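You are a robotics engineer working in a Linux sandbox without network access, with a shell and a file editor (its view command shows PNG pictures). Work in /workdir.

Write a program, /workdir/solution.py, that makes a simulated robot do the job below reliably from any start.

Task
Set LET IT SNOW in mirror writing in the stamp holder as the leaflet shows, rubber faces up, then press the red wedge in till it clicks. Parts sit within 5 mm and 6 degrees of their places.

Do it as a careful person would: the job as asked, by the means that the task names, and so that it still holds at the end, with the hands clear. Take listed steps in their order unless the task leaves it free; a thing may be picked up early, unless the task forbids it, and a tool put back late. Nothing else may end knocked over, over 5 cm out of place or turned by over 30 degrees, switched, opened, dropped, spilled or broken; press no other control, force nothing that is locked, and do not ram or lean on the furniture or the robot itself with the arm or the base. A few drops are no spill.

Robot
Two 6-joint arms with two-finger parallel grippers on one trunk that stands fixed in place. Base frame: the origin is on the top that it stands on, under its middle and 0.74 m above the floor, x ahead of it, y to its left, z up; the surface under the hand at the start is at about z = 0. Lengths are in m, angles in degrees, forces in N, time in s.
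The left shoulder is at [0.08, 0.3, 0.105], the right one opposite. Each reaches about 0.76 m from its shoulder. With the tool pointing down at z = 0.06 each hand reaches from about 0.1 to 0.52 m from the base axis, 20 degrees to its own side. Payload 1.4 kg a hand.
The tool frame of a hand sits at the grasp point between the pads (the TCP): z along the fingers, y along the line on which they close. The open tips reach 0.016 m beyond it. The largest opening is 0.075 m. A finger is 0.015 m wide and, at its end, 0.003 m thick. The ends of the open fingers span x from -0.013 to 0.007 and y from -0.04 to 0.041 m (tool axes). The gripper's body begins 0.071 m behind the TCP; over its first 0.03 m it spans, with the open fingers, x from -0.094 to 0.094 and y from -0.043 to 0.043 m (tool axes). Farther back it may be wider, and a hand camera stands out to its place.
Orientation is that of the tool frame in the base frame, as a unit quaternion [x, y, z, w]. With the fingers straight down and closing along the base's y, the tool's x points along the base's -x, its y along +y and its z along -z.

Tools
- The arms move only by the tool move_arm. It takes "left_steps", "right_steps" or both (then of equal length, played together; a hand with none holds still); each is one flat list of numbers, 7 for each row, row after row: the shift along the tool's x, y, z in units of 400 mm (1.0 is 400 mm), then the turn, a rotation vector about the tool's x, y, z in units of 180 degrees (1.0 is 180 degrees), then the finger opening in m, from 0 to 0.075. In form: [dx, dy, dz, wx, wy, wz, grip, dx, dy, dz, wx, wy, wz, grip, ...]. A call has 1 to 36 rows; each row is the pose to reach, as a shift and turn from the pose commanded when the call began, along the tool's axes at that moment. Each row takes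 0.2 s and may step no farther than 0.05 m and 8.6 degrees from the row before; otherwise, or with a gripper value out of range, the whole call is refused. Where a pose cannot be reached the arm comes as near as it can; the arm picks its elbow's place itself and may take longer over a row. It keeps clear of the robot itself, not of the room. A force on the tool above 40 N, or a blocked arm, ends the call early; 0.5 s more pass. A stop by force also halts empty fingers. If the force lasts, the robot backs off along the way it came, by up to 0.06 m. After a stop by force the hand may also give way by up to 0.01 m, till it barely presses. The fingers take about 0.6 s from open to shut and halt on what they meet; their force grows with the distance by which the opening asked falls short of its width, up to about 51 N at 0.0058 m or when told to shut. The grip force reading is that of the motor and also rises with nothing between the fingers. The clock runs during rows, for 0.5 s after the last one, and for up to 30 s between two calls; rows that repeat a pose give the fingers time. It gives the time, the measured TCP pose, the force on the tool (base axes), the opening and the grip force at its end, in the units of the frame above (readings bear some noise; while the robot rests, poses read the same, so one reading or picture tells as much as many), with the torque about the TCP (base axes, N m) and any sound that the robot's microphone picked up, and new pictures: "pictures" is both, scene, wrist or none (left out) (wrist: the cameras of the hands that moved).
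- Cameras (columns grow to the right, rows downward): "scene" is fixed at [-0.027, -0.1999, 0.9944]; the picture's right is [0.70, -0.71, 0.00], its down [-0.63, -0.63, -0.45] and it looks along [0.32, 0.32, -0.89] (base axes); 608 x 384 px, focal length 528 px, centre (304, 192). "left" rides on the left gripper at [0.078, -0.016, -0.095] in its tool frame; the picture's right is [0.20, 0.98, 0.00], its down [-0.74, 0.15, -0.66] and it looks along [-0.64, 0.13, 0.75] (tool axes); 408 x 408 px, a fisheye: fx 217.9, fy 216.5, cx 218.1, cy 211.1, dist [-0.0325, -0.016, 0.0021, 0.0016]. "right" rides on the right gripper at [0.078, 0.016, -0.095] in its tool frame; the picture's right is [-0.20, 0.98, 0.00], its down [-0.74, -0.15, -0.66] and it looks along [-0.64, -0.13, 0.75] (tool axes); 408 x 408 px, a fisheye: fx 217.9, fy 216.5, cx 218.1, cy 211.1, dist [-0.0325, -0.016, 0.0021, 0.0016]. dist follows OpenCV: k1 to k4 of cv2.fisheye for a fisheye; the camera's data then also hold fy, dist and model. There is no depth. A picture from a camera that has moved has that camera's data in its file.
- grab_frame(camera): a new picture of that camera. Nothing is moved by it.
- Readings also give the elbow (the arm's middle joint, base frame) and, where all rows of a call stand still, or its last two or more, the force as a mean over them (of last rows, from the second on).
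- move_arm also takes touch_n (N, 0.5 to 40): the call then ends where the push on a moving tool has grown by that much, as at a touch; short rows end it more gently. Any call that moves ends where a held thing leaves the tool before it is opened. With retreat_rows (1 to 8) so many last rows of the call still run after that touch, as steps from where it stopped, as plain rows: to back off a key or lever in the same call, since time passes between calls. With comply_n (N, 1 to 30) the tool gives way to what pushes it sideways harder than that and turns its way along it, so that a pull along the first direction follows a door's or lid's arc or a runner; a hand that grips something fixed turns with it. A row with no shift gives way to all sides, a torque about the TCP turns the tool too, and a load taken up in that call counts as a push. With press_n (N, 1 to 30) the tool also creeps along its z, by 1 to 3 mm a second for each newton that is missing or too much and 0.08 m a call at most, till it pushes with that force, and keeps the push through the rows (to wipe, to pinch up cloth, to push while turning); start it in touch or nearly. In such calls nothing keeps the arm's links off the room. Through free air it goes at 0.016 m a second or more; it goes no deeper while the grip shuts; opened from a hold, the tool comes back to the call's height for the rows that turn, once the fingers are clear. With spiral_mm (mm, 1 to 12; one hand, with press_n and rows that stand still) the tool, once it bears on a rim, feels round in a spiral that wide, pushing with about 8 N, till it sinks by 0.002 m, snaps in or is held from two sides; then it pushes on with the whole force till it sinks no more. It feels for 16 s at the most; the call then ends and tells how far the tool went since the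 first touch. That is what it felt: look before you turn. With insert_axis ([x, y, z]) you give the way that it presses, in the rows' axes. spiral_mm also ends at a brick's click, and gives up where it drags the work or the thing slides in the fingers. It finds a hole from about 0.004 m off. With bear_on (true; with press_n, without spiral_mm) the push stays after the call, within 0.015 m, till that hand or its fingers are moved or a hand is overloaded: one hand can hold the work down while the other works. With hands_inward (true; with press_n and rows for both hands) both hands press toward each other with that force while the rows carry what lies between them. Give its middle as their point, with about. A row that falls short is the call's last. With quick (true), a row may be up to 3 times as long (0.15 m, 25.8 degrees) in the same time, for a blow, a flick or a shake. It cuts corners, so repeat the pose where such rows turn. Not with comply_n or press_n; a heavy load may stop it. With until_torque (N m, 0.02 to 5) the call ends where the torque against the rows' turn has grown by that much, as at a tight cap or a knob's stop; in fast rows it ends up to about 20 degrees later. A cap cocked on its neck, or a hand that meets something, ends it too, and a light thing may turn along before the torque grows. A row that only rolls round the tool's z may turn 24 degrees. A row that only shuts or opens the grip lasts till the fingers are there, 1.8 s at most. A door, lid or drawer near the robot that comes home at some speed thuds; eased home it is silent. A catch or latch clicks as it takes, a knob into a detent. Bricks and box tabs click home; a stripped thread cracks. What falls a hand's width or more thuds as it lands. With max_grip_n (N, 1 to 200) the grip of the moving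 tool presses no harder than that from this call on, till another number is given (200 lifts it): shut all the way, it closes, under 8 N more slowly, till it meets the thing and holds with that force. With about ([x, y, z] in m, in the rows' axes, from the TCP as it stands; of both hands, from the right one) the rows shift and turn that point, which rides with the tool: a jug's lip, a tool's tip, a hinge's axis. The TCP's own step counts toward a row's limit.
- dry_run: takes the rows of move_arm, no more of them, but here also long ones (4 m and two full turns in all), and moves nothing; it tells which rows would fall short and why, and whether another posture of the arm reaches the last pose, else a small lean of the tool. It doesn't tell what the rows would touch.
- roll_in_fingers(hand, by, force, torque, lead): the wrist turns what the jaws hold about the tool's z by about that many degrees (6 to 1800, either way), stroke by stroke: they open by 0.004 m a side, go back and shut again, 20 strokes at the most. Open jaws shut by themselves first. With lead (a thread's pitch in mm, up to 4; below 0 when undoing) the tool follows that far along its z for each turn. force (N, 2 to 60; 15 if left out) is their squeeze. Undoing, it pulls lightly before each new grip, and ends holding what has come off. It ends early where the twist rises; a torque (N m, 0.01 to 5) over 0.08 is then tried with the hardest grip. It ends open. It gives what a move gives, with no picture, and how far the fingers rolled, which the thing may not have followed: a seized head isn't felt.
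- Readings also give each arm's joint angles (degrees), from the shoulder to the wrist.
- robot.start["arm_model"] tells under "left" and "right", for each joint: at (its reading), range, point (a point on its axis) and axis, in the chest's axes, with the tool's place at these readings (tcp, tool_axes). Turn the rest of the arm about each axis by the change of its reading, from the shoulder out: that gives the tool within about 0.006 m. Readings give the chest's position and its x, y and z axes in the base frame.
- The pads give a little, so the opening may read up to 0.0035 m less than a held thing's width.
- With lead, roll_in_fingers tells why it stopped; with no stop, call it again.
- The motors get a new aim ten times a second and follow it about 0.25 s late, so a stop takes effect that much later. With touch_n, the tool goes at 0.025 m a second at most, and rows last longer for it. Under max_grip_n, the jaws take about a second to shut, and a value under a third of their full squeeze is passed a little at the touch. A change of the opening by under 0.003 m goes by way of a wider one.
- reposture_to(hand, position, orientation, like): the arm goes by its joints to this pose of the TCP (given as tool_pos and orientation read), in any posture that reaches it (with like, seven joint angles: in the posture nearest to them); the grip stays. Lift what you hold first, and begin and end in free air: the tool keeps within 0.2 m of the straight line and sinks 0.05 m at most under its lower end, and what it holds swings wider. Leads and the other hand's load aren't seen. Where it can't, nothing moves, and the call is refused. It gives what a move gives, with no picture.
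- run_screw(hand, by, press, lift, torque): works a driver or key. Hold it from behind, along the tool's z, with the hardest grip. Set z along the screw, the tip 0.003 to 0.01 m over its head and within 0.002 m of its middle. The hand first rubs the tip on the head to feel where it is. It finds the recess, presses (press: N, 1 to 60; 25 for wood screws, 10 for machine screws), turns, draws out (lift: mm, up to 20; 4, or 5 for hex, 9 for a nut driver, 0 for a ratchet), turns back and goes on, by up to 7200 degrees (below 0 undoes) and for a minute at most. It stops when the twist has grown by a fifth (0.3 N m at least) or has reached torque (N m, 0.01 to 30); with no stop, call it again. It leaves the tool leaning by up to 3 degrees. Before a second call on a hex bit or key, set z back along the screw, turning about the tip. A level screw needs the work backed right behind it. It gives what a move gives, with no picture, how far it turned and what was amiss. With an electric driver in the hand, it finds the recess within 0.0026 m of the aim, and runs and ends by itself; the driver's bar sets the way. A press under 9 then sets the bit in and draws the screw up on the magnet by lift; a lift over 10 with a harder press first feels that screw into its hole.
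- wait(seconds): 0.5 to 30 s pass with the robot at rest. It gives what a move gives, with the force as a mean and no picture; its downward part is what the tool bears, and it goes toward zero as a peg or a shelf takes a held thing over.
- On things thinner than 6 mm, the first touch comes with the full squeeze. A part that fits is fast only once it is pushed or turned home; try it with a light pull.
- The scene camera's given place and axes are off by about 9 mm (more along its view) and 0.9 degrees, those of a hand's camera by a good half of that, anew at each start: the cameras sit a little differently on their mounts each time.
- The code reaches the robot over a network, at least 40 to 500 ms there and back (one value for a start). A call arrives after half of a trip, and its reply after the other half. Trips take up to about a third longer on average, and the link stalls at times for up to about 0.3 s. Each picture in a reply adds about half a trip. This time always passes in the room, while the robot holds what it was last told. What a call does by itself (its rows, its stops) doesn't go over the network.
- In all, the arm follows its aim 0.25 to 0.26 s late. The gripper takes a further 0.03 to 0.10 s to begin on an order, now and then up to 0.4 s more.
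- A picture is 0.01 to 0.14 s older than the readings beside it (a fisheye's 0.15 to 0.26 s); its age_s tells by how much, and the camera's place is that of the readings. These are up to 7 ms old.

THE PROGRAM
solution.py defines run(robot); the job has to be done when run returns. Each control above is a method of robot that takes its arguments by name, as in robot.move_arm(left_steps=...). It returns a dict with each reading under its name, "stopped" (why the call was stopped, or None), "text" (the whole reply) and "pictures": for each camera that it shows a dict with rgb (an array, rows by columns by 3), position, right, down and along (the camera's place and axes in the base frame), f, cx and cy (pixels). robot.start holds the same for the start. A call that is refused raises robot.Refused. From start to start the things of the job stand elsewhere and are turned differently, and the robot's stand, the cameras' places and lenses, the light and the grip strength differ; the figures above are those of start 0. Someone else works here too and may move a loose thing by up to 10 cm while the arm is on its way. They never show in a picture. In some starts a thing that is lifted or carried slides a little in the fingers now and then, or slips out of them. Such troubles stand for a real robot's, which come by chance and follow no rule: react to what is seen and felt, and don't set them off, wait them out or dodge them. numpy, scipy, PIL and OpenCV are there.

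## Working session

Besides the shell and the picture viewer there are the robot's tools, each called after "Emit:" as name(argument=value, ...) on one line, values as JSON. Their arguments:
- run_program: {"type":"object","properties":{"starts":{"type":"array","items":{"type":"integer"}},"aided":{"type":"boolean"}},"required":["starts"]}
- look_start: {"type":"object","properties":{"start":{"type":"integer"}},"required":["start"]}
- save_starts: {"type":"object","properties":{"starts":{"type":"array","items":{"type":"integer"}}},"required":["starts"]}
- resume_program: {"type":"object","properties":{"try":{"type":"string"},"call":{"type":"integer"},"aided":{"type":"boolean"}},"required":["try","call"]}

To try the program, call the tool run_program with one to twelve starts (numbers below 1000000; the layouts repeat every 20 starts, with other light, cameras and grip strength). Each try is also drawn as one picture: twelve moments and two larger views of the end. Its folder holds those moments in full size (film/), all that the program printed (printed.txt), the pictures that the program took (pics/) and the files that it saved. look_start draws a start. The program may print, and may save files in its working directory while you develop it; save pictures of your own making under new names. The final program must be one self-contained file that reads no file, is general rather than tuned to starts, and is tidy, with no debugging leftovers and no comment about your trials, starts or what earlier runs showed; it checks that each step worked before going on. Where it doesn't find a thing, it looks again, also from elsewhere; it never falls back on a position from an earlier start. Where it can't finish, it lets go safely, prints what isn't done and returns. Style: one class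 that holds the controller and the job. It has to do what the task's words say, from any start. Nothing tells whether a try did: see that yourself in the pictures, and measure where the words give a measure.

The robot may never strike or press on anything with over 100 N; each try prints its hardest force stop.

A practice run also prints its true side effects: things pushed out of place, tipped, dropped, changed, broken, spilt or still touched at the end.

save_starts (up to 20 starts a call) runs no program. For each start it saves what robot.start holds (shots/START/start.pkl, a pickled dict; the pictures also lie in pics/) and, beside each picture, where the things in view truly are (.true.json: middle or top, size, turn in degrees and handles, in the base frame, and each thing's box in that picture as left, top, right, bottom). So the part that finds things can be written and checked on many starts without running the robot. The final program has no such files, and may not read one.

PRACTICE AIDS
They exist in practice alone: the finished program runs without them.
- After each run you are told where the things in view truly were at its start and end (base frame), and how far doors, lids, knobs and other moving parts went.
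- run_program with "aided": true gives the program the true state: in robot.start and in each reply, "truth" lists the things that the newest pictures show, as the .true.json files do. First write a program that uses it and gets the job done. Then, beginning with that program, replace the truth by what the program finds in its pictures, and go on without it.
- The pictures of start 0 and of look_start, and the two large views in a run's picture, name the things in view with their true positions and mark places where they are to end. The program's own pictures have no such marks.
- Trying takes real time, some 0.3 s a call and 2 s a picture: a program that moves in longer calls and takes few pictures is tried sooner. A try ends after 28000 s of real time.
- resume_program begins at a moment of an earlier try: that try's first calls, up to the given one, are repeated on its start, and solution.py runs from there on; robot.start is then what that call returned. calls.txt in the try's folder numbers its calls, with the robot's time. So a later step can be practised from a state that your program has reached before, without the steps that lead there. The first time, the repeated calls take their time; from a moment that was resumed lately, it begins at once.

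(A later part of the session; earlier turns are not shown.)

```bash
cd /workdir/dev; wc -l p*_*.py; cat p1_geo.py p2_models.py
```

```text
  139 p1_geo.py
   87 p2_models.py
  205 p3_vis.py
  111 p4_board.py
  270 p5_find.py
  163 p6_arm.py
   78 p7_plan.py
  533 p8_job.py
 1586 total
"""Sets LET IT SNOW in mirror writing in the stamp holder and locks the line with the red wedge.

The hand cameras are located on the printed grid of the board, which also calibrates the arms.
Every part is measured by fitting its model to the pictures, before and after each step.
"""
import itertools
from types import SimpleNamespace as Record

import cv2
import numpy as np
from scipy.spatial import ConvexHull
from scipy.spatial.transform import Rotation

MM = 0.001
UP = np.array([0.0, 0.0, 1.0])


# ---------------------------------------------------------------- geometry

def pose(rotation=None, position=(0, 0, 0)):
    T = np.eye(4)
    if rotation is not None:
        T[:3, :3] = rotation
    T[:3, 3] = position
    return T


def inverse(T):
    return pose(T[:3, :3].T, -T[:3, :3].T @ T[:3, 3])


def apply(T, points):
    return points @ T[:3, :3].T + T[:3, 3]


def turn(axis, degrees):
    return Rotation.from_euler(axis, degrees, degrees=True).as_matrix()


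def nudge(T, step):
    """T shifted by step[:3] and turned about its own origin by the rotation vector step[3:]."""
    return pose(Rotation.from_rotvec(step[3:]).as_matrix() @ T[:3, :3], T[:3, 3] + step[:3])


def offset(A, B):
    """The step that nudges B onto A."""
    return np.r_[A[:3, 3] - B[:3, 3], Rotation.from_matrix(A[:3, :3] @ B[:3, :3].T).as_rotvec()]


def shifted(T, shift):
    return pose(T[:3, :3], T[:3, 3] + shift)


def gap(A, B):
    """Distance in m and angle in degrees between two poses."""
    step = offset(A, B)
    return np.linalg.norm(step[:3]), np.degrees(np.linalg.norm(step[3:]))


def unit(v):
    return v / (np.linalg.norm(v, axis=-1, keepdims=True) + 1e-12)


def heading(v):
    return np.degrees(np.arctan2(v[1], v[0]))


def lattice(*axes):
    return np.stack(np.meshgrid(*axes, indexing="ij"), -1)


def along(corners, spacing):
    """Points along a line through the corners."""
    pieces = zip(corners[:-1], corners[1:])
    return np.vstack([np.linspace(a, b, int(np.linalg.norm(np.subtract(b, a)) / spacing) + 2) for a, b in pieces])


def mirrored(points):
    """The points with their mirror images in x and y."""
    return np.array([np.multiply(points, (a, b, 1)) for a in (1, -1) for b in (1, -1)])


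def solid(corners):
    """A convex body from its corners in mm."""
    corners = np.reshape(corners, (-1, 3)) * MM
    planes = np.unique(ConvexHull(corners).equations.round(7), axis=0)
    middle = corners.mean(0)
    return Record(corners=corners, planes=planes, middle=middle,
                  radius=np.linalg.norm(corners - middle, axis=1).max())


def box(x, y, z):
    return solid(lattice(x, y, z))


def model(solids, lines, spacing, glyph=None):
    """A part: the bodies that fill it, and points on its edges (lines in mm) to find in pictures."""
    points, tangents = [], []
    for a, b in np.reshape(lines, (-1, 2, 3)):
        n = max(1, round(np.linalg.norm(b - a) / spacing))
        points.append(a + (b - a) * ((np.arange(n) + 0.75) / (n + 0.5))[:, None])
        tangents.append(np.tile(unit(b - a), (n, 1)))
    points, first = np.unique(np.vstack(points).round(3), axis=0, return_index=True)
    return Record(solids=solids, points=points * MM, tangents=np.vstack(tangents)[first], glyph=glyph)


def rim(x, y, z):
    return [[(x, y, z), (-x, y, z)], [(x, y, z), (x, -y, z)]]


def hidden(points, eye, bodies, slack):
    """Which points cannot be seen from the eye; bodies are pairs of a solid and its pose."""
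    out = np.zeros(len(points), bool)
    reach = np.linalg.norm(points - eye, axis=1)
    sight = (points - eye) / reach[:, None]
    for body, T in bodies:
        middle = apply(T, body.middle) - eye
        near = (sight @ middle) ** 2 > middle @ middle - body.radius ** 2
        if near.any():
            normals = body.planes[:, :3] @ T[:3, :3].T
            height = normals @ (eye - T[:3, 3]) + body.planes[:, 3] - slack
            slope = sight[near] @ normals.T
            cut = -height / np.where(np.abs(slope) < 1e-9, 1e-9, slope)
            enter = np.where(slope < 0, cut, 0).max(1)
            leave = np.where(slope >= 0, cut, np.inf).min(1)
            out[near] |= enter < np.minimum(leave, reach[near])
    return out


def clearance(points, bodies):
    """About how far each point is from the nearest body; negative inside."""
    out = np.full(len(points), 0.05)
    for body, T in bodies:
        near = ((points - apply(T, body.middle)) ** 2).sum(1) < (body.radius + 0.03) ** 2
        if near.any():
            local = (points[near] - T[:3, 3]) @ T[:3, :3]
            out[near] = np.minimum(out[near], (local @ body.planes[:, :3].T + body.planes[:, 3]).max(1))
    return out


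# ---------------------------------------------------------------- models, in mm about each part's middle

def arc(x, y, rx, ry, start, end):
    angles = np.radians(np.linspace(start, end, 25))
    return list(zip(x + rx * np.cos(angles), y + ry * np.sin(angles)))


def snowflake():
    arm = [[(0, 0), (0, 8.4)], [(-2, 7), (0, 4.9), (2, 7)]]
    return [np.array(line) @ turn("z", a)[:2, :2] for line in arm for a in range(0, 360, 60)]


STROKES = {
    "W": [[(-6.8, 8), (-3.5, -8), (0, 4), (3.5, -8), (6.8, 8)]],
    "O": [arc(0, 0, 6, 8, 0, 360)],
    "N": [[(-5.2, 8), (-5.2, -8), (5.2, 8), (5.2, -8)]],
    "S": [arc(0, 4, 5, 4, 160, -90) + arc(0, -4, 5, 4, 90, 340)],
    "*": snowflake(),
    "T": [[(-6, 8), (6, 8)], [(0, 8), (0, -8)]],
    "I": [[(-3.2, 8), (3.2, 8)], [(0, 8), (0, -8)], [(-3.2, -8), (3.2, -8)]],
    "E": [[(-4.8, 8), (4.8, 8), (4.8, -8), (-4.8, -8)], [(4.8, 0), (-2.6, 0)]],
    "L": [[(4.8, 8), (4.8, -8), (-4.8, -8)]],
    "A": [[(-6, -8), (0, 8), (6, -8)], [(-4, -3), (4, -3)]],
    "H": [[(-4.8, 8), (-4.8, -8)], [(4.8, 8), (4.8, -8)], [(-4.8, 0), (4.8, 0)]],
}
SAME_UPSIDE_DOWN = "ONS*IH"
LINE = "WONS*TI*TEL"
WEDGE = "wedge"
GLYPH_HEIGHT = 13.8 * MM
FACE = lattice(np.arange(-8.0, 8.1), np.arange(-10.0, 10.1)).reshape(-1, 2)


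def glyph_map(letter):
    """Distance in mm from the letter's outline, in tenths of a mm about the face's middle."""
    canvas = np.full((321, 321), 255, np.uint8)
    for line in STROKES[letter]:
        cv2.polylines(canvas, [np.round(np.array(line) * 10 + 160).astype(np.int32)], False, 0)
    return cv2.distanceTransform(canvas, cv2.DIST_L2, 5) / 10 - (0.85 if letter == "*" else 1.4)


def stamp_model(letter, x=9.9, y=11.9, foot=-13.4, top=12.2):
    lines = rim(x, y, top) + rim(x, y, foot) + [[(x, y, foot), (x, y, top)]]
    return model([box((-x, x), (-y, y), (foot, top))], mirrored(lines), 3, letter and glyph_map(letter))


def wedge_model(x=7.8, y=11.8, top=15.6, knee=-8.0, toe=5.6, foot=-14.5):
    side = [(x, y, top), (x, y, knee), (toe, y, foot)]
    lines = rim(x, y, top) + rim(toe, y, foot) + [side[:2], side[1:], rim(x, y, knee)[1]]
    return model([solid(mirrored(side))], mirrored(lines), 3)


def holder_model(x=134.8, y=28.8, foot=-9.8, deck=-0.4, rail=21.9, top=11.8, lip=13.7, stop=121.2):
    solids = [box((-x, x), (-y, y), (foot, deck))]
    for s in (1, -1):
        solids += [box((-x, x), (s * lip, s * rail), (deck, top)), box((s * stop, s * x), (-rail, rail), (deck, top))]
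    lines = rim(x, y, foot) + rim(x, y, deck) + rim(x, rail, top) + rim(stop, lip, top)
    return model(solids, mirrored(lines), 5)


def hand_model(opening, tip=(6.0, 2.6, 16.0), knee=(6.6, 7.4, -11.2), root=(7.0, 20.0, -42.0), heel=(-7.0, 16.0),
               back=(-34.4, -24.0)):
    """The fingers in the tool frame."""
    inner = opening / MM / 2
    front = np.array([tip, knee, root]) + (0, inner, 0)
    back = [(heel[0], inner, heel[1]), (back[0], inner, back[1])]
    face = front * (1, 0, 1) + (0, inner, 0)
    lower = [*front[:2], *face[:2], back[0], (-6, inner + 1.6, 16), (-29, inner, -11), (-29, inner + 5, -11)]
    upper = [*front[1:], face[1], (-29, inner, -11), (-29, inner + 5, -11),
             *lattice((-62, 8), (inner, inner + 23), (-56,)).reshape(-1, 3)]
    lines = [front[:2], front[1:], back, [front[0], face[0]]]
    sides = [(1, 1, 1), (1, -1, 1)]
    return model([solid(np.multiply(part, s)) for part in (lower, upper) for s in sides],
                 [np.multiply(lines, s) for s in sides], 2)


def leaflet_model():
    """The folded leaflet, about the middle of its front foot."""
    lines = [[(-210, 3), (210, 3)], [(-201.5, 12), (201.5, 12)]]
    lines += [[(x, 12), (x, 130)] for x in (-210, -201.5, -67, 67, 201.5, 210)]
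    slope = turn("x", 70)[:, :2].T
    return model([solid([(x, y, z) for x in (-211, 211) for y, z in ((0, 0), (96.5, 265), (193, 0))])], lines @ slope, 8)


MODELS = {letter: stamp_model(letter) for letter in STROKES}
MODELS.update({None: stamp_model(None), WEDGE: wedge_model(), "holder": holder_model(), "leaflet": leaflet_model()})
```

```bash
cd /workdir/dev; cat p7_plan.py p8_job.py
```

```text
# ---------------------------------------------------------------- planning

ORDER = [*LINE, WEDGE]
STOCK = [*LINE, "A", "H"]
INNER_END = 119.5 * MM
TIP = np.array([-0.5, 0, 16]) * MM
HALF_TURN = pose(turn("z", 180))
PITCHES = np.arange(-180, 180, 10)
LYING = [turn("x", 90), turn("x", -90), turn("y", 90), turn("y", -90), turn("x", 180)]


def slot_pose(n):
    """The n-th place of the line in the holder's frame."""
    x, _, z = half_size(ORDER[n])
    return pose(None, (-INNER_END + 0.02 * n + x, 0, FLOOR + z))


def twins(part):
    """The poses in which the part looks just the same."""
    return [part.T, part.T @ HALF_TURN] if part.kind == WEDGE or part.kind in [*SAME_UPSIDE_DOWN] else [part.T]


def grasps_for(kind):
    """Ways to hold a part, as hand poses in its frame. Those that keep the fingers above the rails
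    and off the stamp before it are fit for the holder."""
    size, grasps = half_size(kind), []
    blade = along([(6.6, 0, -11), (6, 0, 16), (-7, 0, 16), (-26, 0, -11)], 1) * MM - TIP
    for yaw, pitch in itertools.product((0, 90, 180, 270), PITCHES):
        R = turn("z", yaw) @ DOWN @ turn("y", pitch)
        across, upright, tip = yaw % 180 == 0, abs(pitch) <= 30, 3 * MM * UP
        if upright:
            outline = blade @ R.T
            tip = 5 * MM * R[:, 2] * (1, 1, 0) - (outline[:, 2].min() - 0.3 * MM) * UP
            overhang = -size[0] + 1.5 * MM - (outline + tip)[(outline + tip)[:, 2] < 13.5 * MM, 0].min()
            tip[0] += max(overhang, 0) * across
        elif abs(pitch) > 100:
            tip = np.zeros(3)
        grasps.append(Record(T=pose(R, tip - R @ TIP), width=2 * size[int(across)], for_holder=across and upright,
                             cost=0.15 * (not across) + 25 * abs(tip[0] - 5 * MM * R[0, 2]) * upright))
    return grasps


def handling_costs(arms, grasps, places):
    """The cost of each arm and grasp at each place; infinite where the hand cannot get there."""
    hands = places @ np.array([g.T for g in grasps])[:, None]
    tilt = np.degrees(np.arccos(-hands[..., 2, 2].clip(-1, 1)))
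    possible = (tilt < 58) & (np.abs(hands[..., 2, 1]) < 0.75) & (hands[..., 2, 0] < 0.68)
    costs = np.full((len(arms), *tilt.shape), np.inf)
    for arm, cost in zip(arms, costs):
        room = np.minimum(leeway(arm, hands[possible]) - 3, leeway(arm, pose(None, 0.02 * UP) @ hands[possible]) - 1)
        cost[possible] = np.where(room > 0, (tilt[possible] / 70) ** 2 + 0.25 * np.exp(-np.abs(room) / 4), np.inf)
    return (costs + np.array([g.cost for g in grasps])[:, None]).reshape(-1, len(places))


def cheapest_moves(take, give, final, may_lean):
    """The cheapest moves from place 0 to one with a finite final cost: the total, and for each move
    the place and grasp of taking and the place and grasp of giving. Where it may lean, a part can
    be set down one step of pitch off, from which it rocks upright."""
    rows = np.arange(len(take))
    steps = rows - rows % len(PITCHES) + (rows + np.array([[0], [1], [-1]])) % len(PITCHES)
    to_go, stages = final, []
    for _ in range(5):
        level, leaning = give + to_go, give + np.where(may_lean, to_go + 0.6, np.inf)
        arrivals = np.array([level.argmin(1), *leaning.argmin(1)[steps[1:]]])
        endings = np.array([level.min(1), *leaning.min(1)[steps[1:]]])
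        total = take + 1 + endings.min(0)[:, None]
        stages.append((total.argmin(0), steps[endings.argmin(0), rows], arrivals[endings.argmin(0), rows]))
        to_go = np.minimum(final, total.min(0))
    moves, place = [], 0
    for taking, giving, arrival in reversed(stages):
        row = taking[place]
        moves.append((place, row, arrival[row], giving[row]))
        place = arrival[row]
        if np.isfinite(final[place]):
            break
    return total[:, 0].min(), moves


# ---------------------------------------------------------------- the job

SURVEY = [(0.27, -0.11), (0.27, 0.07), (0.09, 0.07), (0.09, -0.11)]
SEARCH = [(x, y) for x in (-0.33, -0.2, -0.07, 0.07, 0.2, 0.33) for y in (-0.19, -0.04, 0.11)]
SIGHTS = turn("XY", [(0, -19), (25, -12), (-25, -12)]) @ UP
TRAVEL_HEIGHT = 0.066
GROUND = [(box((-900, 900), (-900, 900), (-50, 0)), pose()), (box((-310, 310), (-150, 150), (0, 9)), pose())]


class StampSetter:
    def __init__(self, robot):
        self.robot = robot
        self.arms, self.fixtures, self.parts = [], [], []
        self.holder = self.active = self.reply = None
        self.pictures = 0

    # -------- moving

    def read(self, reply):
        self.reply = reply
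        for arm in self.arms:
            take_reading(arm, tool_reading(reply, arm.side))

    def width(self, arm):
        return self.reply[arm.side + "_gripper_width"]

    def drive(self, arm, joints, stride=0.04, rest=2, **options):
        """Takes the arm through rows of joint angles. Tells whether it went unstopped."""
        path = [arm.aim]
        for tool in chain(arm, joints)[0]:
            path += between(path[-1], tool, stride)
        path = path[1:] + path[-1:] * rest
        while path:
            steps = np.array([offset(inverse(arm.aim) @ T, pose()) for T in path[:36]])
            jumps = np.linalg.norm(np.diff(steps[:, 3:], axis=0), axis=1) > np.radians(8.5)
            n = np.append(jumps, True).argmax() + 1
            rows = np.c_[steps[:n, :3] / 0.4, steps[:n, 3:] / np.pi, np.full(n, arm.opening)]
            self.read(self.robot.move_arm(**{arm.side + "_steps": rows.ravel().tolist()}, **options))
            arm.aim, path = path[n - 1], path[n:]
            if self.reply["stopped"]:
                arm.aim = chain(arm, arm.q[None])[0][0]
                return False
        return True

    def grip(self, arm, opening):
        arm.opening = opening
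        self.read(self.robot.move_arm(**{arm.side + "_steps": [0, 0, 0, 0, 0, 0, float(opening)] * 2}))

    def glide(self, arm, goal, stride=0.012):
        """Moves the hand in a straight line."""
        path = np.array(between(hand_pose(arm), goal, 0.015))
        return self.drive(arm, joints_for(arm, pose(None, arm.trim) @ path), stride, rest=1)

    def settle(self, arm, goal, tolerance, stride=0.012):
        """Glides to the goal and makes up what the soft joints fall short by, unless something is in the way."""
        for _ in range(4):
            if not self.glide(arm, goal, stride):
                return False
            miss = apply(goal, TIP) - apply(hand_pose(arm), TIP)
            if np.linalg.norm(miss) < tolerance or np.linalg.norm(arm.trim + miss) > 6 * MM:
                break
            arm.trim = arm.trim + 0.8 * miss
        return np.linalg.norm(miss) < tolerance + 1.5 * MM

    def bodies(self, without=None):
        """Everything known in the room but one part."""
        things = [p for p in [*self.parts, self.holder] if p and p is not without]
        return self.fixtures + [(s, p.T) for p in things for s in MODELS[p.kind].solids]

    def room(self, hand, opening, without=None, held=None):
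        """How near the hand, and the part that it holds, come to anything at this pose."""
        bodies = self.bodies(without) + GROUND
        fingers, body = [clearance(apply(hand, points), bodies).min() for points in hand_outline(opening)]
        load = clearance(apply(hand @ held.grasp, MODELS[held.kind].points), bodies).min() if held else np.inf
        return min(fingers, body - 1 * MM, load)

    def above(self, arm, hand):
        """The hand pose straight above, at which the fingers and their load pass over everything."""
        points = hand_outline(arm.opening)[0]
        if arm.held:
            points = np.vstack([points, apply(arm.held.grasp, MODELS[arm.held.kind].points * 1.1)])
        return within_reach(arm, shifted(hand, max(TRAVEL_HEIGHT - apply(hand, points)[:, 2].min(), 0) * UP))

    def rise(self, arm):
        start = hand_pose(arm)
        top = self.above(arm, start)
        if top is None or gap(top, start)[0] < 5 * MM:
            return True
        path = [within_reach(arm, shifted(start, step[:3, 3] - start[:3, 3])) for step in between(start, top, 0.01)]
        return self.drive(arm, joints_for(arm, pose(None, arm.trim) @ [T for T in path if T is not None]), rest=0)

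    def route(self, arm, goal):
        """Hand poses that lead to the goal with room to spare, or None."""
        start = hand_pose(arm)
        q = joints_for(arm, np.array([start, goal]))
        share = np.linspace(0, 1, int(max(gap(start, goal)[0] / 0.03, np.abs(q[1] - q[0]).max() / 6)) + 2)[1:]
        turns = (camera_poses(arm, q[0] + np.outer(share, q[1] - q[0]), 0.0, arm.errors) @ arm.hand)[:, :3, :3]
        needed = min(8 * MM, *[self.room(T, arm.opening, held=arm.held) - 1 * MM for T in (start, goal)])
        a, b = [(T - arm.stand)[:2, 3] @ (1, 1j) for T in (start, goal)]
        for pull, lift in ((0, 0), (0, 0.025), (0.05, 0.025), (0.1, 0.05), (-0.05, 0.03)):
            bump = np.sin(np.pi * share)
            spot = (abs(a) + share * (abs(b) - abs(a)) - pull * bump) * np.exp(1j * (np.angle(a) + share * np.angle(b / a)))
            places = np.c_[spot.real, spot.imag, start[2, 3] + share * (goal - start)[2, 3] + lift * bump]
            path = [within_reach(arm, pose(R, p + arm.stand[:3, 3])) for R, p in zip(turns[:-1], places)]
            if all(T is not None and self.room(T, arm.opening, held=arm.held) > needed for T in path):
                return path + [goal]
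        return None

    def travel(self, arm, goal):
        """Takes the hand over the parts to the goal, with the other hand out of the way."""
        if self.active not in (None, arm):
            self.park(self.active)
        self.active = arm
        if goal is None or not self.rise(arm):
            return False
        arm.trim = np.zeros(3)
        arm.aim = nudge(arm.aim, 0.25 * offset(chain(arm, arm.q[None])[0][0], arm.aim))
        path = self.route(arm, goal)
        if path is None and self.park(arm):
            self.active, path = arm, self.route(arm, goal)
        return path is not None and self.drive(arm, joints_for(arm, np.array(path)), rest=3)

    def park(self, arm):
        side = np.sign(arm.foot[1])
        self.rise(arm)
        path = self.route(arm, arm.stand @ pose(turn("z", 50 * side) @ DOWN, (0.15, 0.17 * side, 0.15)))
        self.active = None
        return path is not None and self.drive(arm, joints_for(arm, np.array(path)), rest=0)

    # -------- looking

    def viewpoint(self, arm, target, distance, direction):
        """A pose from which the camera looks at the target about along the direction, and how far off it is."""
        angles = lattice(np.arange(-45, 31, 7.5), np.arange(-40, 41, 20), np.arange(-105, 106, 15), range(3)).reshape(-1, 4)
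        hands = np.tile(np.eye(4), (len(angles), 1, 1))
        hands[:, :3, :3] = turn("z", heading(target - arm.stand[:3, 3])) @ turn("YXZ", angles[:, :3]) @ DOWN
        sights = np.einsum("nij,nj->ni", hands[:, :3, :3], SIGHTS[angles[:, 3].astype(int)])
        hands[:, :3, 3] = target - distance * sights - hands[:, :3, :3] @ inverse(arm.hand)[:3, 3]
        cost = np.degrees(np.arccos((sights @ direction).clip(-1, 1))) + 12 * (angles[:, 3] > 0)
        cost += 0.1 * np.abs(joints_for(arm, hands) - arm.q).max(1) + 0.1 * np.abs(angles[:, 1])
        usable = (leeway(arm, hands) > 5) & (hands[:, 2, 3] > TRAVEL_HEIGHT + 0.016)
        for i in sorted(np.nonzero(usable)[0], key=cost.item)[:80]:
            if self.room(hands[i], arm.opening) > 15 * MM:
                return cost[i], hands[i]
        return np.inf, None

    def picture(self, arm):
        view = make_view(self.robot.grab_frame(camera=arm.side)["pictures"][arm.side])
        take_reading(arm, view.T @ inverse(arm.mount))
        calibrate(arm, view)
        self.pictures += 1
        view.number, view.width = self.pictures, self.width(arm)
        view.fingers = [(s, view.T @ arm.hand) for s in hand_model(view.width).solids]
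        return view

    def look_at(self, target, distance=0.19, direction=-UP):
        """A picture of the target by the hand that is best placed for it, or None."""
        options = [(*self.viewpoint(arm, target, distance, direction), arm) for arm in self.arms]
        _, goal, arm = min(options, key=lambda option: option[0] + 8 * (option[2] is not self.active))
        arm.opening = 0.075
        return self.observe(arm) if self.travel(arm, goal) else None

    def observe(self, arm):
        """Takes a picture and brings all that it shows up to date."""
        view = self.picture(arm)
        if arm.held:
            self.follow_load(arm, view)
        if self.holder:
            self.follow_holder(view)
        for part in list(self.parts):
            self.follow(part, view)
        if len(self.parts) + bool(arm.held) <= len(STOCK) or any(part.kind is None for part in self.parts):
            self.add_letters(view)
        return view

    def follow_load(self, arm, view):
        """Measures how the part sits in the fingers."""
        part, hand = arm.held, view.T @ arm.hand
        sights, play = [(view, MODELS[part.kind])], freedom((3, 0.2, 2), (0.4, 5, 0.4), hand[:3, :3])
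        found = fit(sights, hand @ part.grasp, play)
        if not self.confirms(part, found, view, []):
            shifts = lattice(np.arange(-12, 13, 1.5), [0], np.arange(-8, 15, 1.5)).reshape(-1, 3) * MM @ hand[:3, :3].T
            trials = []
            for pitch in range(-40, 41, 8):
                T = nudge(hand @ part.grasp, np.r_[0, 0, 0, np.radians(pitch) * hand[:3, 1]])
                trials.append(fit(sights, shifted(T, shifts[edge_score(view, sights[0][1], T, shifts)[0].argmax()]), play))
            found = max(trials, key=merit)
        part.sure = self.confirms(part, found, view, [])
        if part.sure:
            part.grasp = inverse(hand) @ found.T
        view.fingers += [(box((-12, 12), (-13, 13), (-16, 16)), hand @ part.grasp)]

    def follow_holder(self, view):
        """Keeps track of the holder and what is in it; it counts as lost where it is not seen in its place."""
        old, sights, others = self.holder.T, [(view, MODELS["holder"])], self.bodies(self.holder)
        local = apply(inverse(old), view.T[:3, 3])
        if np.hypot(max(abs(local[0]) - 0.1, 0), local[1]) > 0.14:
            return
        found = fit(sights, old, freedom((2, 3, 0.02), (0.02, 0.01, 1), old[:3, :3]), others)
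        if found.count < 90:
            return
        if found.edges < 0.5 or old[2, 2] < 1:
            free = fit(sights, old, freedom((2, 3, 0.5), (0.7, 0.2, 1), old[:3, :3]), others)
            found = free if free.edges > found.edges + 0.04 else found
        if found.edges < 0.3 or end_in_place([view], found.T, others) is False:
            self.parts = [part for part in self.parts if not in_channel(part.T, self.holder)]
            self.holder = None
            return
        for part in self.parts:
            if in_channel(part.T, self.holder):
                part.T = found.T @ inverse(old) @ part.T
< truncated lines 291-317 >
... found.kind and len(alike) >= [*STOCK, WEDGE].count(found.kind):
            self.parts.remove(min(alike, key=lambda part: (in_channel(part.T, self.holder), part.seen)))
        self.parts.append(Record(kind=found.kind, T=found.T, seen=view.number, examined=False, number=view.number))
        return self.parts[-1]

    def add_letters(self, view):
        read = [(s, part.T) for part in self.parts if part.kind for s in MODELS[part.kind].solids]
        frame = [(s, self.holder.T) for s in MODELS["holder"].solids] if self.holder else []
        for found in find_letters(view, self.fixtures + frame + read, self.holder):
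            self.add(found, view)

    def add_holder(self, views):
        for spot in odd_spots(views, self.bodies(), red=True):
            T = find_holder(views, spot, self.bodies())
            if T is not None:
                self.holder = Record(kind="holder", T=T, seen=0)
                return

    def add_blocks(self, views, kind, count):
        """Notes the likeliest few of the wedge, or of stamps whose letters do not show."""
        others = self.bodies()
        spots = odd_spots(views, others, red=kind == WEDGE)[:25] if count > 0 else []
        blocks = [find_block(views, kind, spot, others, self.holder) for spot in spots]
        for found in sorted(filter(None, blocks), key=merit, reverse=True):
            if count > 0 and all(gap(part.T, found.T)[0] > 0.018 for part in self.parts):
                self.add(found, views[-1])
                count -= 1

    def take_stock(self, views):
        """Finds in the pictures whatever is missing."""
        if self.holder is None:
            self.add_holder(views)
        for view in views:
            if sum(part.kind in STROKES for part in self.parts) < len(STOCK):
                self.add_letters(view)
        self.add_blocks(views, WEDGE, 1 - sum(part.kind == WEDGE for part in self.parts))
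        self.add_blocks(views, None, len(STOCK) - sum(part.kind != WEDGE for part in self.parts))

    def survey(self):
        """Photographs the whole board with both hands, which also calibrates them."""
        views = []
        self.park(self.arms[1])
        for arm in self.arms:
            own = []
            for n, (x, y) in enumerate(SURVEY):
                arm.opening = 0.036 if n == 1 else 0.075
                self.travel(arm, self.viewpoint(arm, np.array([-np.sign(arm.foot[1]) * x, y, 0.02]), 0.2, -UP)[1])
                own.append(self.picture(arm))
            arm.hand = find_fingers(arm, own)
            for view in own:
                view.fingers = [(s, view.T @ arm.hand) for s in hand_model(view.width).solids]
            views += [view for view in own if view.located]
        self.fixtures[0] = (MODELS["leaflet"].solids[0], find_leaflet(views).T)
        self.take_stock(views)

    def search(self, near, found):
        """Looks from place to place, beginning near the given one, until found() holds."""
        views = []
        for spot in [near[:2], *sorted(SEARCH, key=lambda spot: np.linalg.norm(spot - near[:2]))]:
            view = self.look_at(np.r_[spot, 0.02], 0.2)
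            if view:
                views = views[-2:] + [view]
                self.take_stock(views)
            if found():
                return True
        return False

    def examine(self, part):
        """Looks at a block from its sides until it is clear which way it lies."""
        views, block = [], part
        self.parts.remove(part)
        obstacle = (MODELS[part.kind].solids[0], part.T)
        sides = [s * part.T[:3, k] for k in (2, 1, 0) for s in (1, -1) if abs(part.T[2, k]) < 0.7]
        for side in sides:
            self.fixtures.append(obstacle)
            view = self.look_at(part.T[:3, 3], 0.17, unit(-side - 1.15 * UP))
            self.fixtures.pop()
            if view is None:
                continue
            views.append(view)
            block = find_block(views, WEDGE if part.kind == WEDGE else None, part.T[:3, 3], self.bodies(), self.holder)
            if block is None:
                if len(views) > 1:
                    return
                continue
            block = orient(views, block, self.bodies(), self.holder)[0]
            if block.kind in STROKES:
                break
        if block and views:
            self.add(block, views[-1]).examined = True

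    # -------- planning

    def free_spots(self, part):
        """A dozen or so places on the board, spread out, with nothing near them."""
        points = lattice(np.arange(-0.26, 0.27, 0.02), np.arange(-0.12, 0.11, 0.02), [0.018]).reshape(-1, 3)
        room = clearance(points, self.bodies(part))
        spots = []
        for i in np.argsort(-room + 1e-3 * np.linalg.norm(points - part.T[:3, 3], axis=1)):
            if room[i] > 0.022 and all(np.linalg.norm(points[i] - spot) > 0.055 for spot in spots):
                spots.append(points[i])
        return spots[:20]

    def plan(self, part, slot):
        """The first move of the cheapest way to bring the part to a slot, or just upright onto the board."""
        for turns, slack in (([], 6), ([np.eye(3)], 6), ([np.eye(3), *LYING], 6), ([np.eye(3), *LYING], 3.5)):
            stops = [resting(part.kind, pose(turn("z", yaw) @ R, spot), None)
                     for spot in (self.free_spots(part) if turns else []) for R in turns for yaw in range(0, 360, 30)]
            plans = [self.plan_over(part, T, slot, stops, slack * MM) for T in twins(part)]
            if any(plans):
                return min(filter(None, plans), key=lambda move: move.cost)
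        return None

    def plan_over(self, part, start, slot, stops, slack):
        grasps = grasps_for(part.kind)
        places = np.array([start, start if slot is None else self.holder.T @ slot_pose(slot), *stops])
        detour = np.linalg.norm(places[:, None, :3, 3] - places[:2, :3, 3], axis=2).sum(1)
        take = handling_costs(self.arms, grasps, places)
        give = take + detour
        give[:, 0] = np.inf
        give[[slot is None or not g.for_holder for g in grasps] * len(self.arms), 1] = np.inf
        upright = (places[:, 2, 2] > 0.9) & (np.arange(len(places)) > 1)
        final = np.where(upright if slot is None else np.arange(len(places)) == 1, 0, np.inf)
        checked = set()
        for _ in range(400):
            cost, moves = cheapest_moves(take, give, final, upright | (np.arange(len(places)) > 1))
            if not np.isfinite(cost):
                return None
            fresh = {(row, place) for move in moves for place, row in (move[:2], move[2:])} - checked
            if not fresh:
                _, row, place, other = moves[0]
                grasp = grasps[row % len(grasps)]
                goal = places[place] @ grasps[other % len(grasps)].T @ inverse(grasp.T)
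                return Record(cost=cost, arm=self.arms[row // len(grasps)], start=start, grasp=grasp, slack=slack,
                              goal=goal, slot=slot if place == 1 else None)
            for row, place in fresh:
                grasp = grasps[row % len(grasps)]
                hand, opening = places[place] @ grasp.T, grasp.width + 2 * slack
                room = min(self.room(shifted(hand, z * UP), opening, part) for z in (0, 0.015))
                penalty = np.inf if room < 1.8 * MM else 0.2 * (room < 4 * MM) * (place != 1)
                for same in range(row % len(grasps), len(take), len(grasps)):
                    take[same, place] += penalty
                    give[same, place] += penalty
                    checked.add((same, place))
        return None

    # -------- handling

    def holding(self, arm):
        """Whether the part is still between the fingers; if not, it is given up as dropped."""
        if arm.held and self.width(arm) < arm.held.width - 5.5 * MM:
            self.last_seen, arm.held = hand_pose(arm)[:3, 3], None
        return arm.held is not None

    def pick(self, part, move):
        """Looks at the part from just above, grips it and lifts it."""
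        arm, grasp = move.arm, move.grasp
        self.last_seen = part.T[:3, 3]
        arm.opening = grasp.width + 2 * move.slack
        if not self.travel(arm, self.above(arm, move.start @ grasp.T)):
            return False
        self.observe(arm)
        if not any(p is part for p in self.parts) or self.holder is None:
            return False
        part.T = min(twins(part), key=lambda T: gap(T, move.start)[1])
        distance, angle = gap(part.T, move.start)
        goal = part.T @ grasp.T
        if distance > 6 * MM or angle > 12 or self.room(goal, arm.opening, part) < 0.5 * MM:
            return False
        if not (self.glide(arm, shifted(goal, 0.02 * UP)) and self.settle(arm, goal, 1.0 * MM)):
            self.rise(arm)
            return False
        part.grasp = inverse(hand_pose(arm)) @ part.T
        part.grasp = pose(grasp.T[:3, :3].T, part.grasp[:3, 3] * (1, 0, 1))
        self.grip(arm, grasp.width - 0.01)
        if not grasp.width - 5 * MM < self.width(arm) < grasp.width + 2 * MM:
            self.grip(arm, grasp.width + 2 * move.slack)
            self.rise(arm)
            return False
        self.parts = [p for p in self.parts if p is not part]
        arm.held, part.width, part.sure = part, grasp.width, False
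        self.rise(arm)
        return self.holding(arm)

    def let_go(self, arm, slack):
        """Opens the fingers, draws back and looks at what was left."""
        part, arm.held = arm.held, None
        part.T = resting(part.kind, hand_pose(arm) @ part.grasp, self.holder)
        self.last_seen = part.T[:3, 3]
        self.grip(arm, part.width + 2 * slack)
        self.parts.append(part)
        self.rise(arm)
        self.observe(arm)

    def put_down(self, arm, goal, slack):
        """Sets the held part down on the board."""
        part = arm.held
        if not self.travel(arm, self.above(arm, goal @ inverse(part.grasp))) or not self.holding(arm):
            return False
        planned = goal @ inverse(part.grasp)
        self.observe(arm)
        for hand in (goal @ inverse(part.grasp), planned):
            T = hand @ part.grasp
            hand = shifted(hand, (ground(T[:3, 3]) + np.abs(T[2, :3]) @ half_size(part.kind) - T[2, 3] + 0.5 * MM) * UP)
            spot_free = clearance(apply(T, MODELS[part.kind].points), self.bodies()).min() > 3 * MM
            if spot_free and leeway(arm, hand[None])[0] > 0 and self.room(hand, part.width + 2 * slack) > 0.5 * MM:
                self.glide(arm, shifted(hand, 0.015 * UP))
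                self.settle(arm, hand, 1.5 * MM, stride=0.008)
                if self.holding(arm):
                    self.let_go(arm, slack)
                return True
        return False

    def seat_of(self, arm, slot):
        """Where the hand lowers the held part into the channel, and where it then slides it to."""
        home = slot_pose(slot)
        before = self.occupant(slot - 1) if slot else None
        behind = (inverse(self.holder.T) @ before.T)[0, 3] - slot_pose(slot - 1)[0, 3] if before else 0.0
        if ORDER[slot] == WEDGE:
            entry = end = (behind + INNER_END - home[0, 3] - 8 * MM) / 2
        else:
            entry, end = behind + 4 * MM, np.clip(0, behind - 4 * MM, behind) - 0.7 * MM
        return [self.holder.T @ shifted(home, (x, 0, 0.5 * MM)) @ inverse(arm.held.grasp) for x in (entry, end)]

    def insert(self, arm, slot):
        """Lowers the held part into the channel and slides it up to the one before."""
        if not self.travel(arm, self.above(arm, self.seat_of(arm, slot)[0])) or not self.holding(arm):
            return False
        for height in (0.017, 0.015):
            self.observe(arm)
            if self.holder is None or not arm.held.sure:
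                return False
            up, (entry, end) = self.holder.T[:3, 2], self.seat_of(arm, slot)
            if leeway(arm, np.array([entry, end])).min() < 0 or self.room(entry, arm.held.width + 0.01) < 0.3 * MM:
                return False
            if height > 0.016:
                self.glide(arm, within_reach(arm, shifted(entry, 0.035 * up)))
            if not self.settle(arm, shifted(entry, height * up), 0.7 * MM) or not self.holding(arm):
                return False
        if not self.settle(arm, entry, 1.5 * MM, stride=0.005) or not self.holding(arm):
            return False
        self.glide(arm, end, stride=0.002)
        if self.holding(arm):
            self.let_go(arm, 5 * MM)
        return True

    # -------- the steps of the job

    def occupant(self, slot):
        """The part that sits properly in a slot, or None."""
        for part in self.parts:
            if part.kind == ORDER[slot]:
                for T in twins(part):
                    miss = np.abs(offset(inverse(self.holder.T) @ T, slot_pose(slot)))
                    if (miss[:3] < np.array([5, 2.5, 2.5]) * MM).all() and np.degrees(np.linalg.norm(miss[3:])) < 6:
                        return part
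        return None

    def line(self):
        """The parts that are in their places, from the grey end on."""
        return list(itertools.takewhile(bool, map(self.occupant, range(len(ORDER))))) if self.holder else []

    def carry(self, part, slot):
        move = self.plan(part, slot)
        if move is None or not self.pick(part, move):
            return False
        if move.slot is None:
            return self.put_down(move.arm, move.goal, move.slack)
        return self.insert(move.arm, slot)

    def step(self):
        line = self.line()
        slot = len(line)
        loose = [part for part in self.parts if not any(part is p for p in line)]
        wanted = [part for part in loose if part.kind == ORDER[slot]]
        unread = [part for part in loose if part.kind is None]
        if wanted:
            part = min(wanted, key=lambda p: gap(p.T, self.holder.T @ slot_pose(slot))[0] + (p.T[2, 2] < 0.9))
            if part.kind == WEDGE and part.T[2, 2] < 0.9 and not part.examined:
                return self.examine(part)
            return self.carry(part, slot)
        if unread:
            return self.carry(unread[0], None) if unread[0].examined else self.examine(unread[0])
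        return self.search(self.last_seen, lambda: any(p.kind in (None, ORDER[slot]) for p in self.parts))

    def prepare(self):
        start = self.reply = self.robot.start
        base = inverse(find_board(make_view(start["pictures"]["scene"])))
        self.arms = [make_arm(side, start, base) for side in ("left", "right")]
        self.fixtures = [(MODELS["leaflet"].solids[0], pose(None, (0, BOARD_HALF[1] + 0.01, 0))),
                         (box((206, 234), (-73, -47), (9, 19)), pose()),
                         (box((-55, 55), (-55, 55), (0, 45)), base), (box((-35, 35), (-35, 35), (0, 500)), base)]
        for arm in self.arms:
            self.fixtures += [(box((-45, 45), (-45, 45), (0, 130)), arm.stand), (box((-40, 40), (-104, 104), (0, 8)), arm.stand)]
        self.last_seen = np.zeros(3)
```

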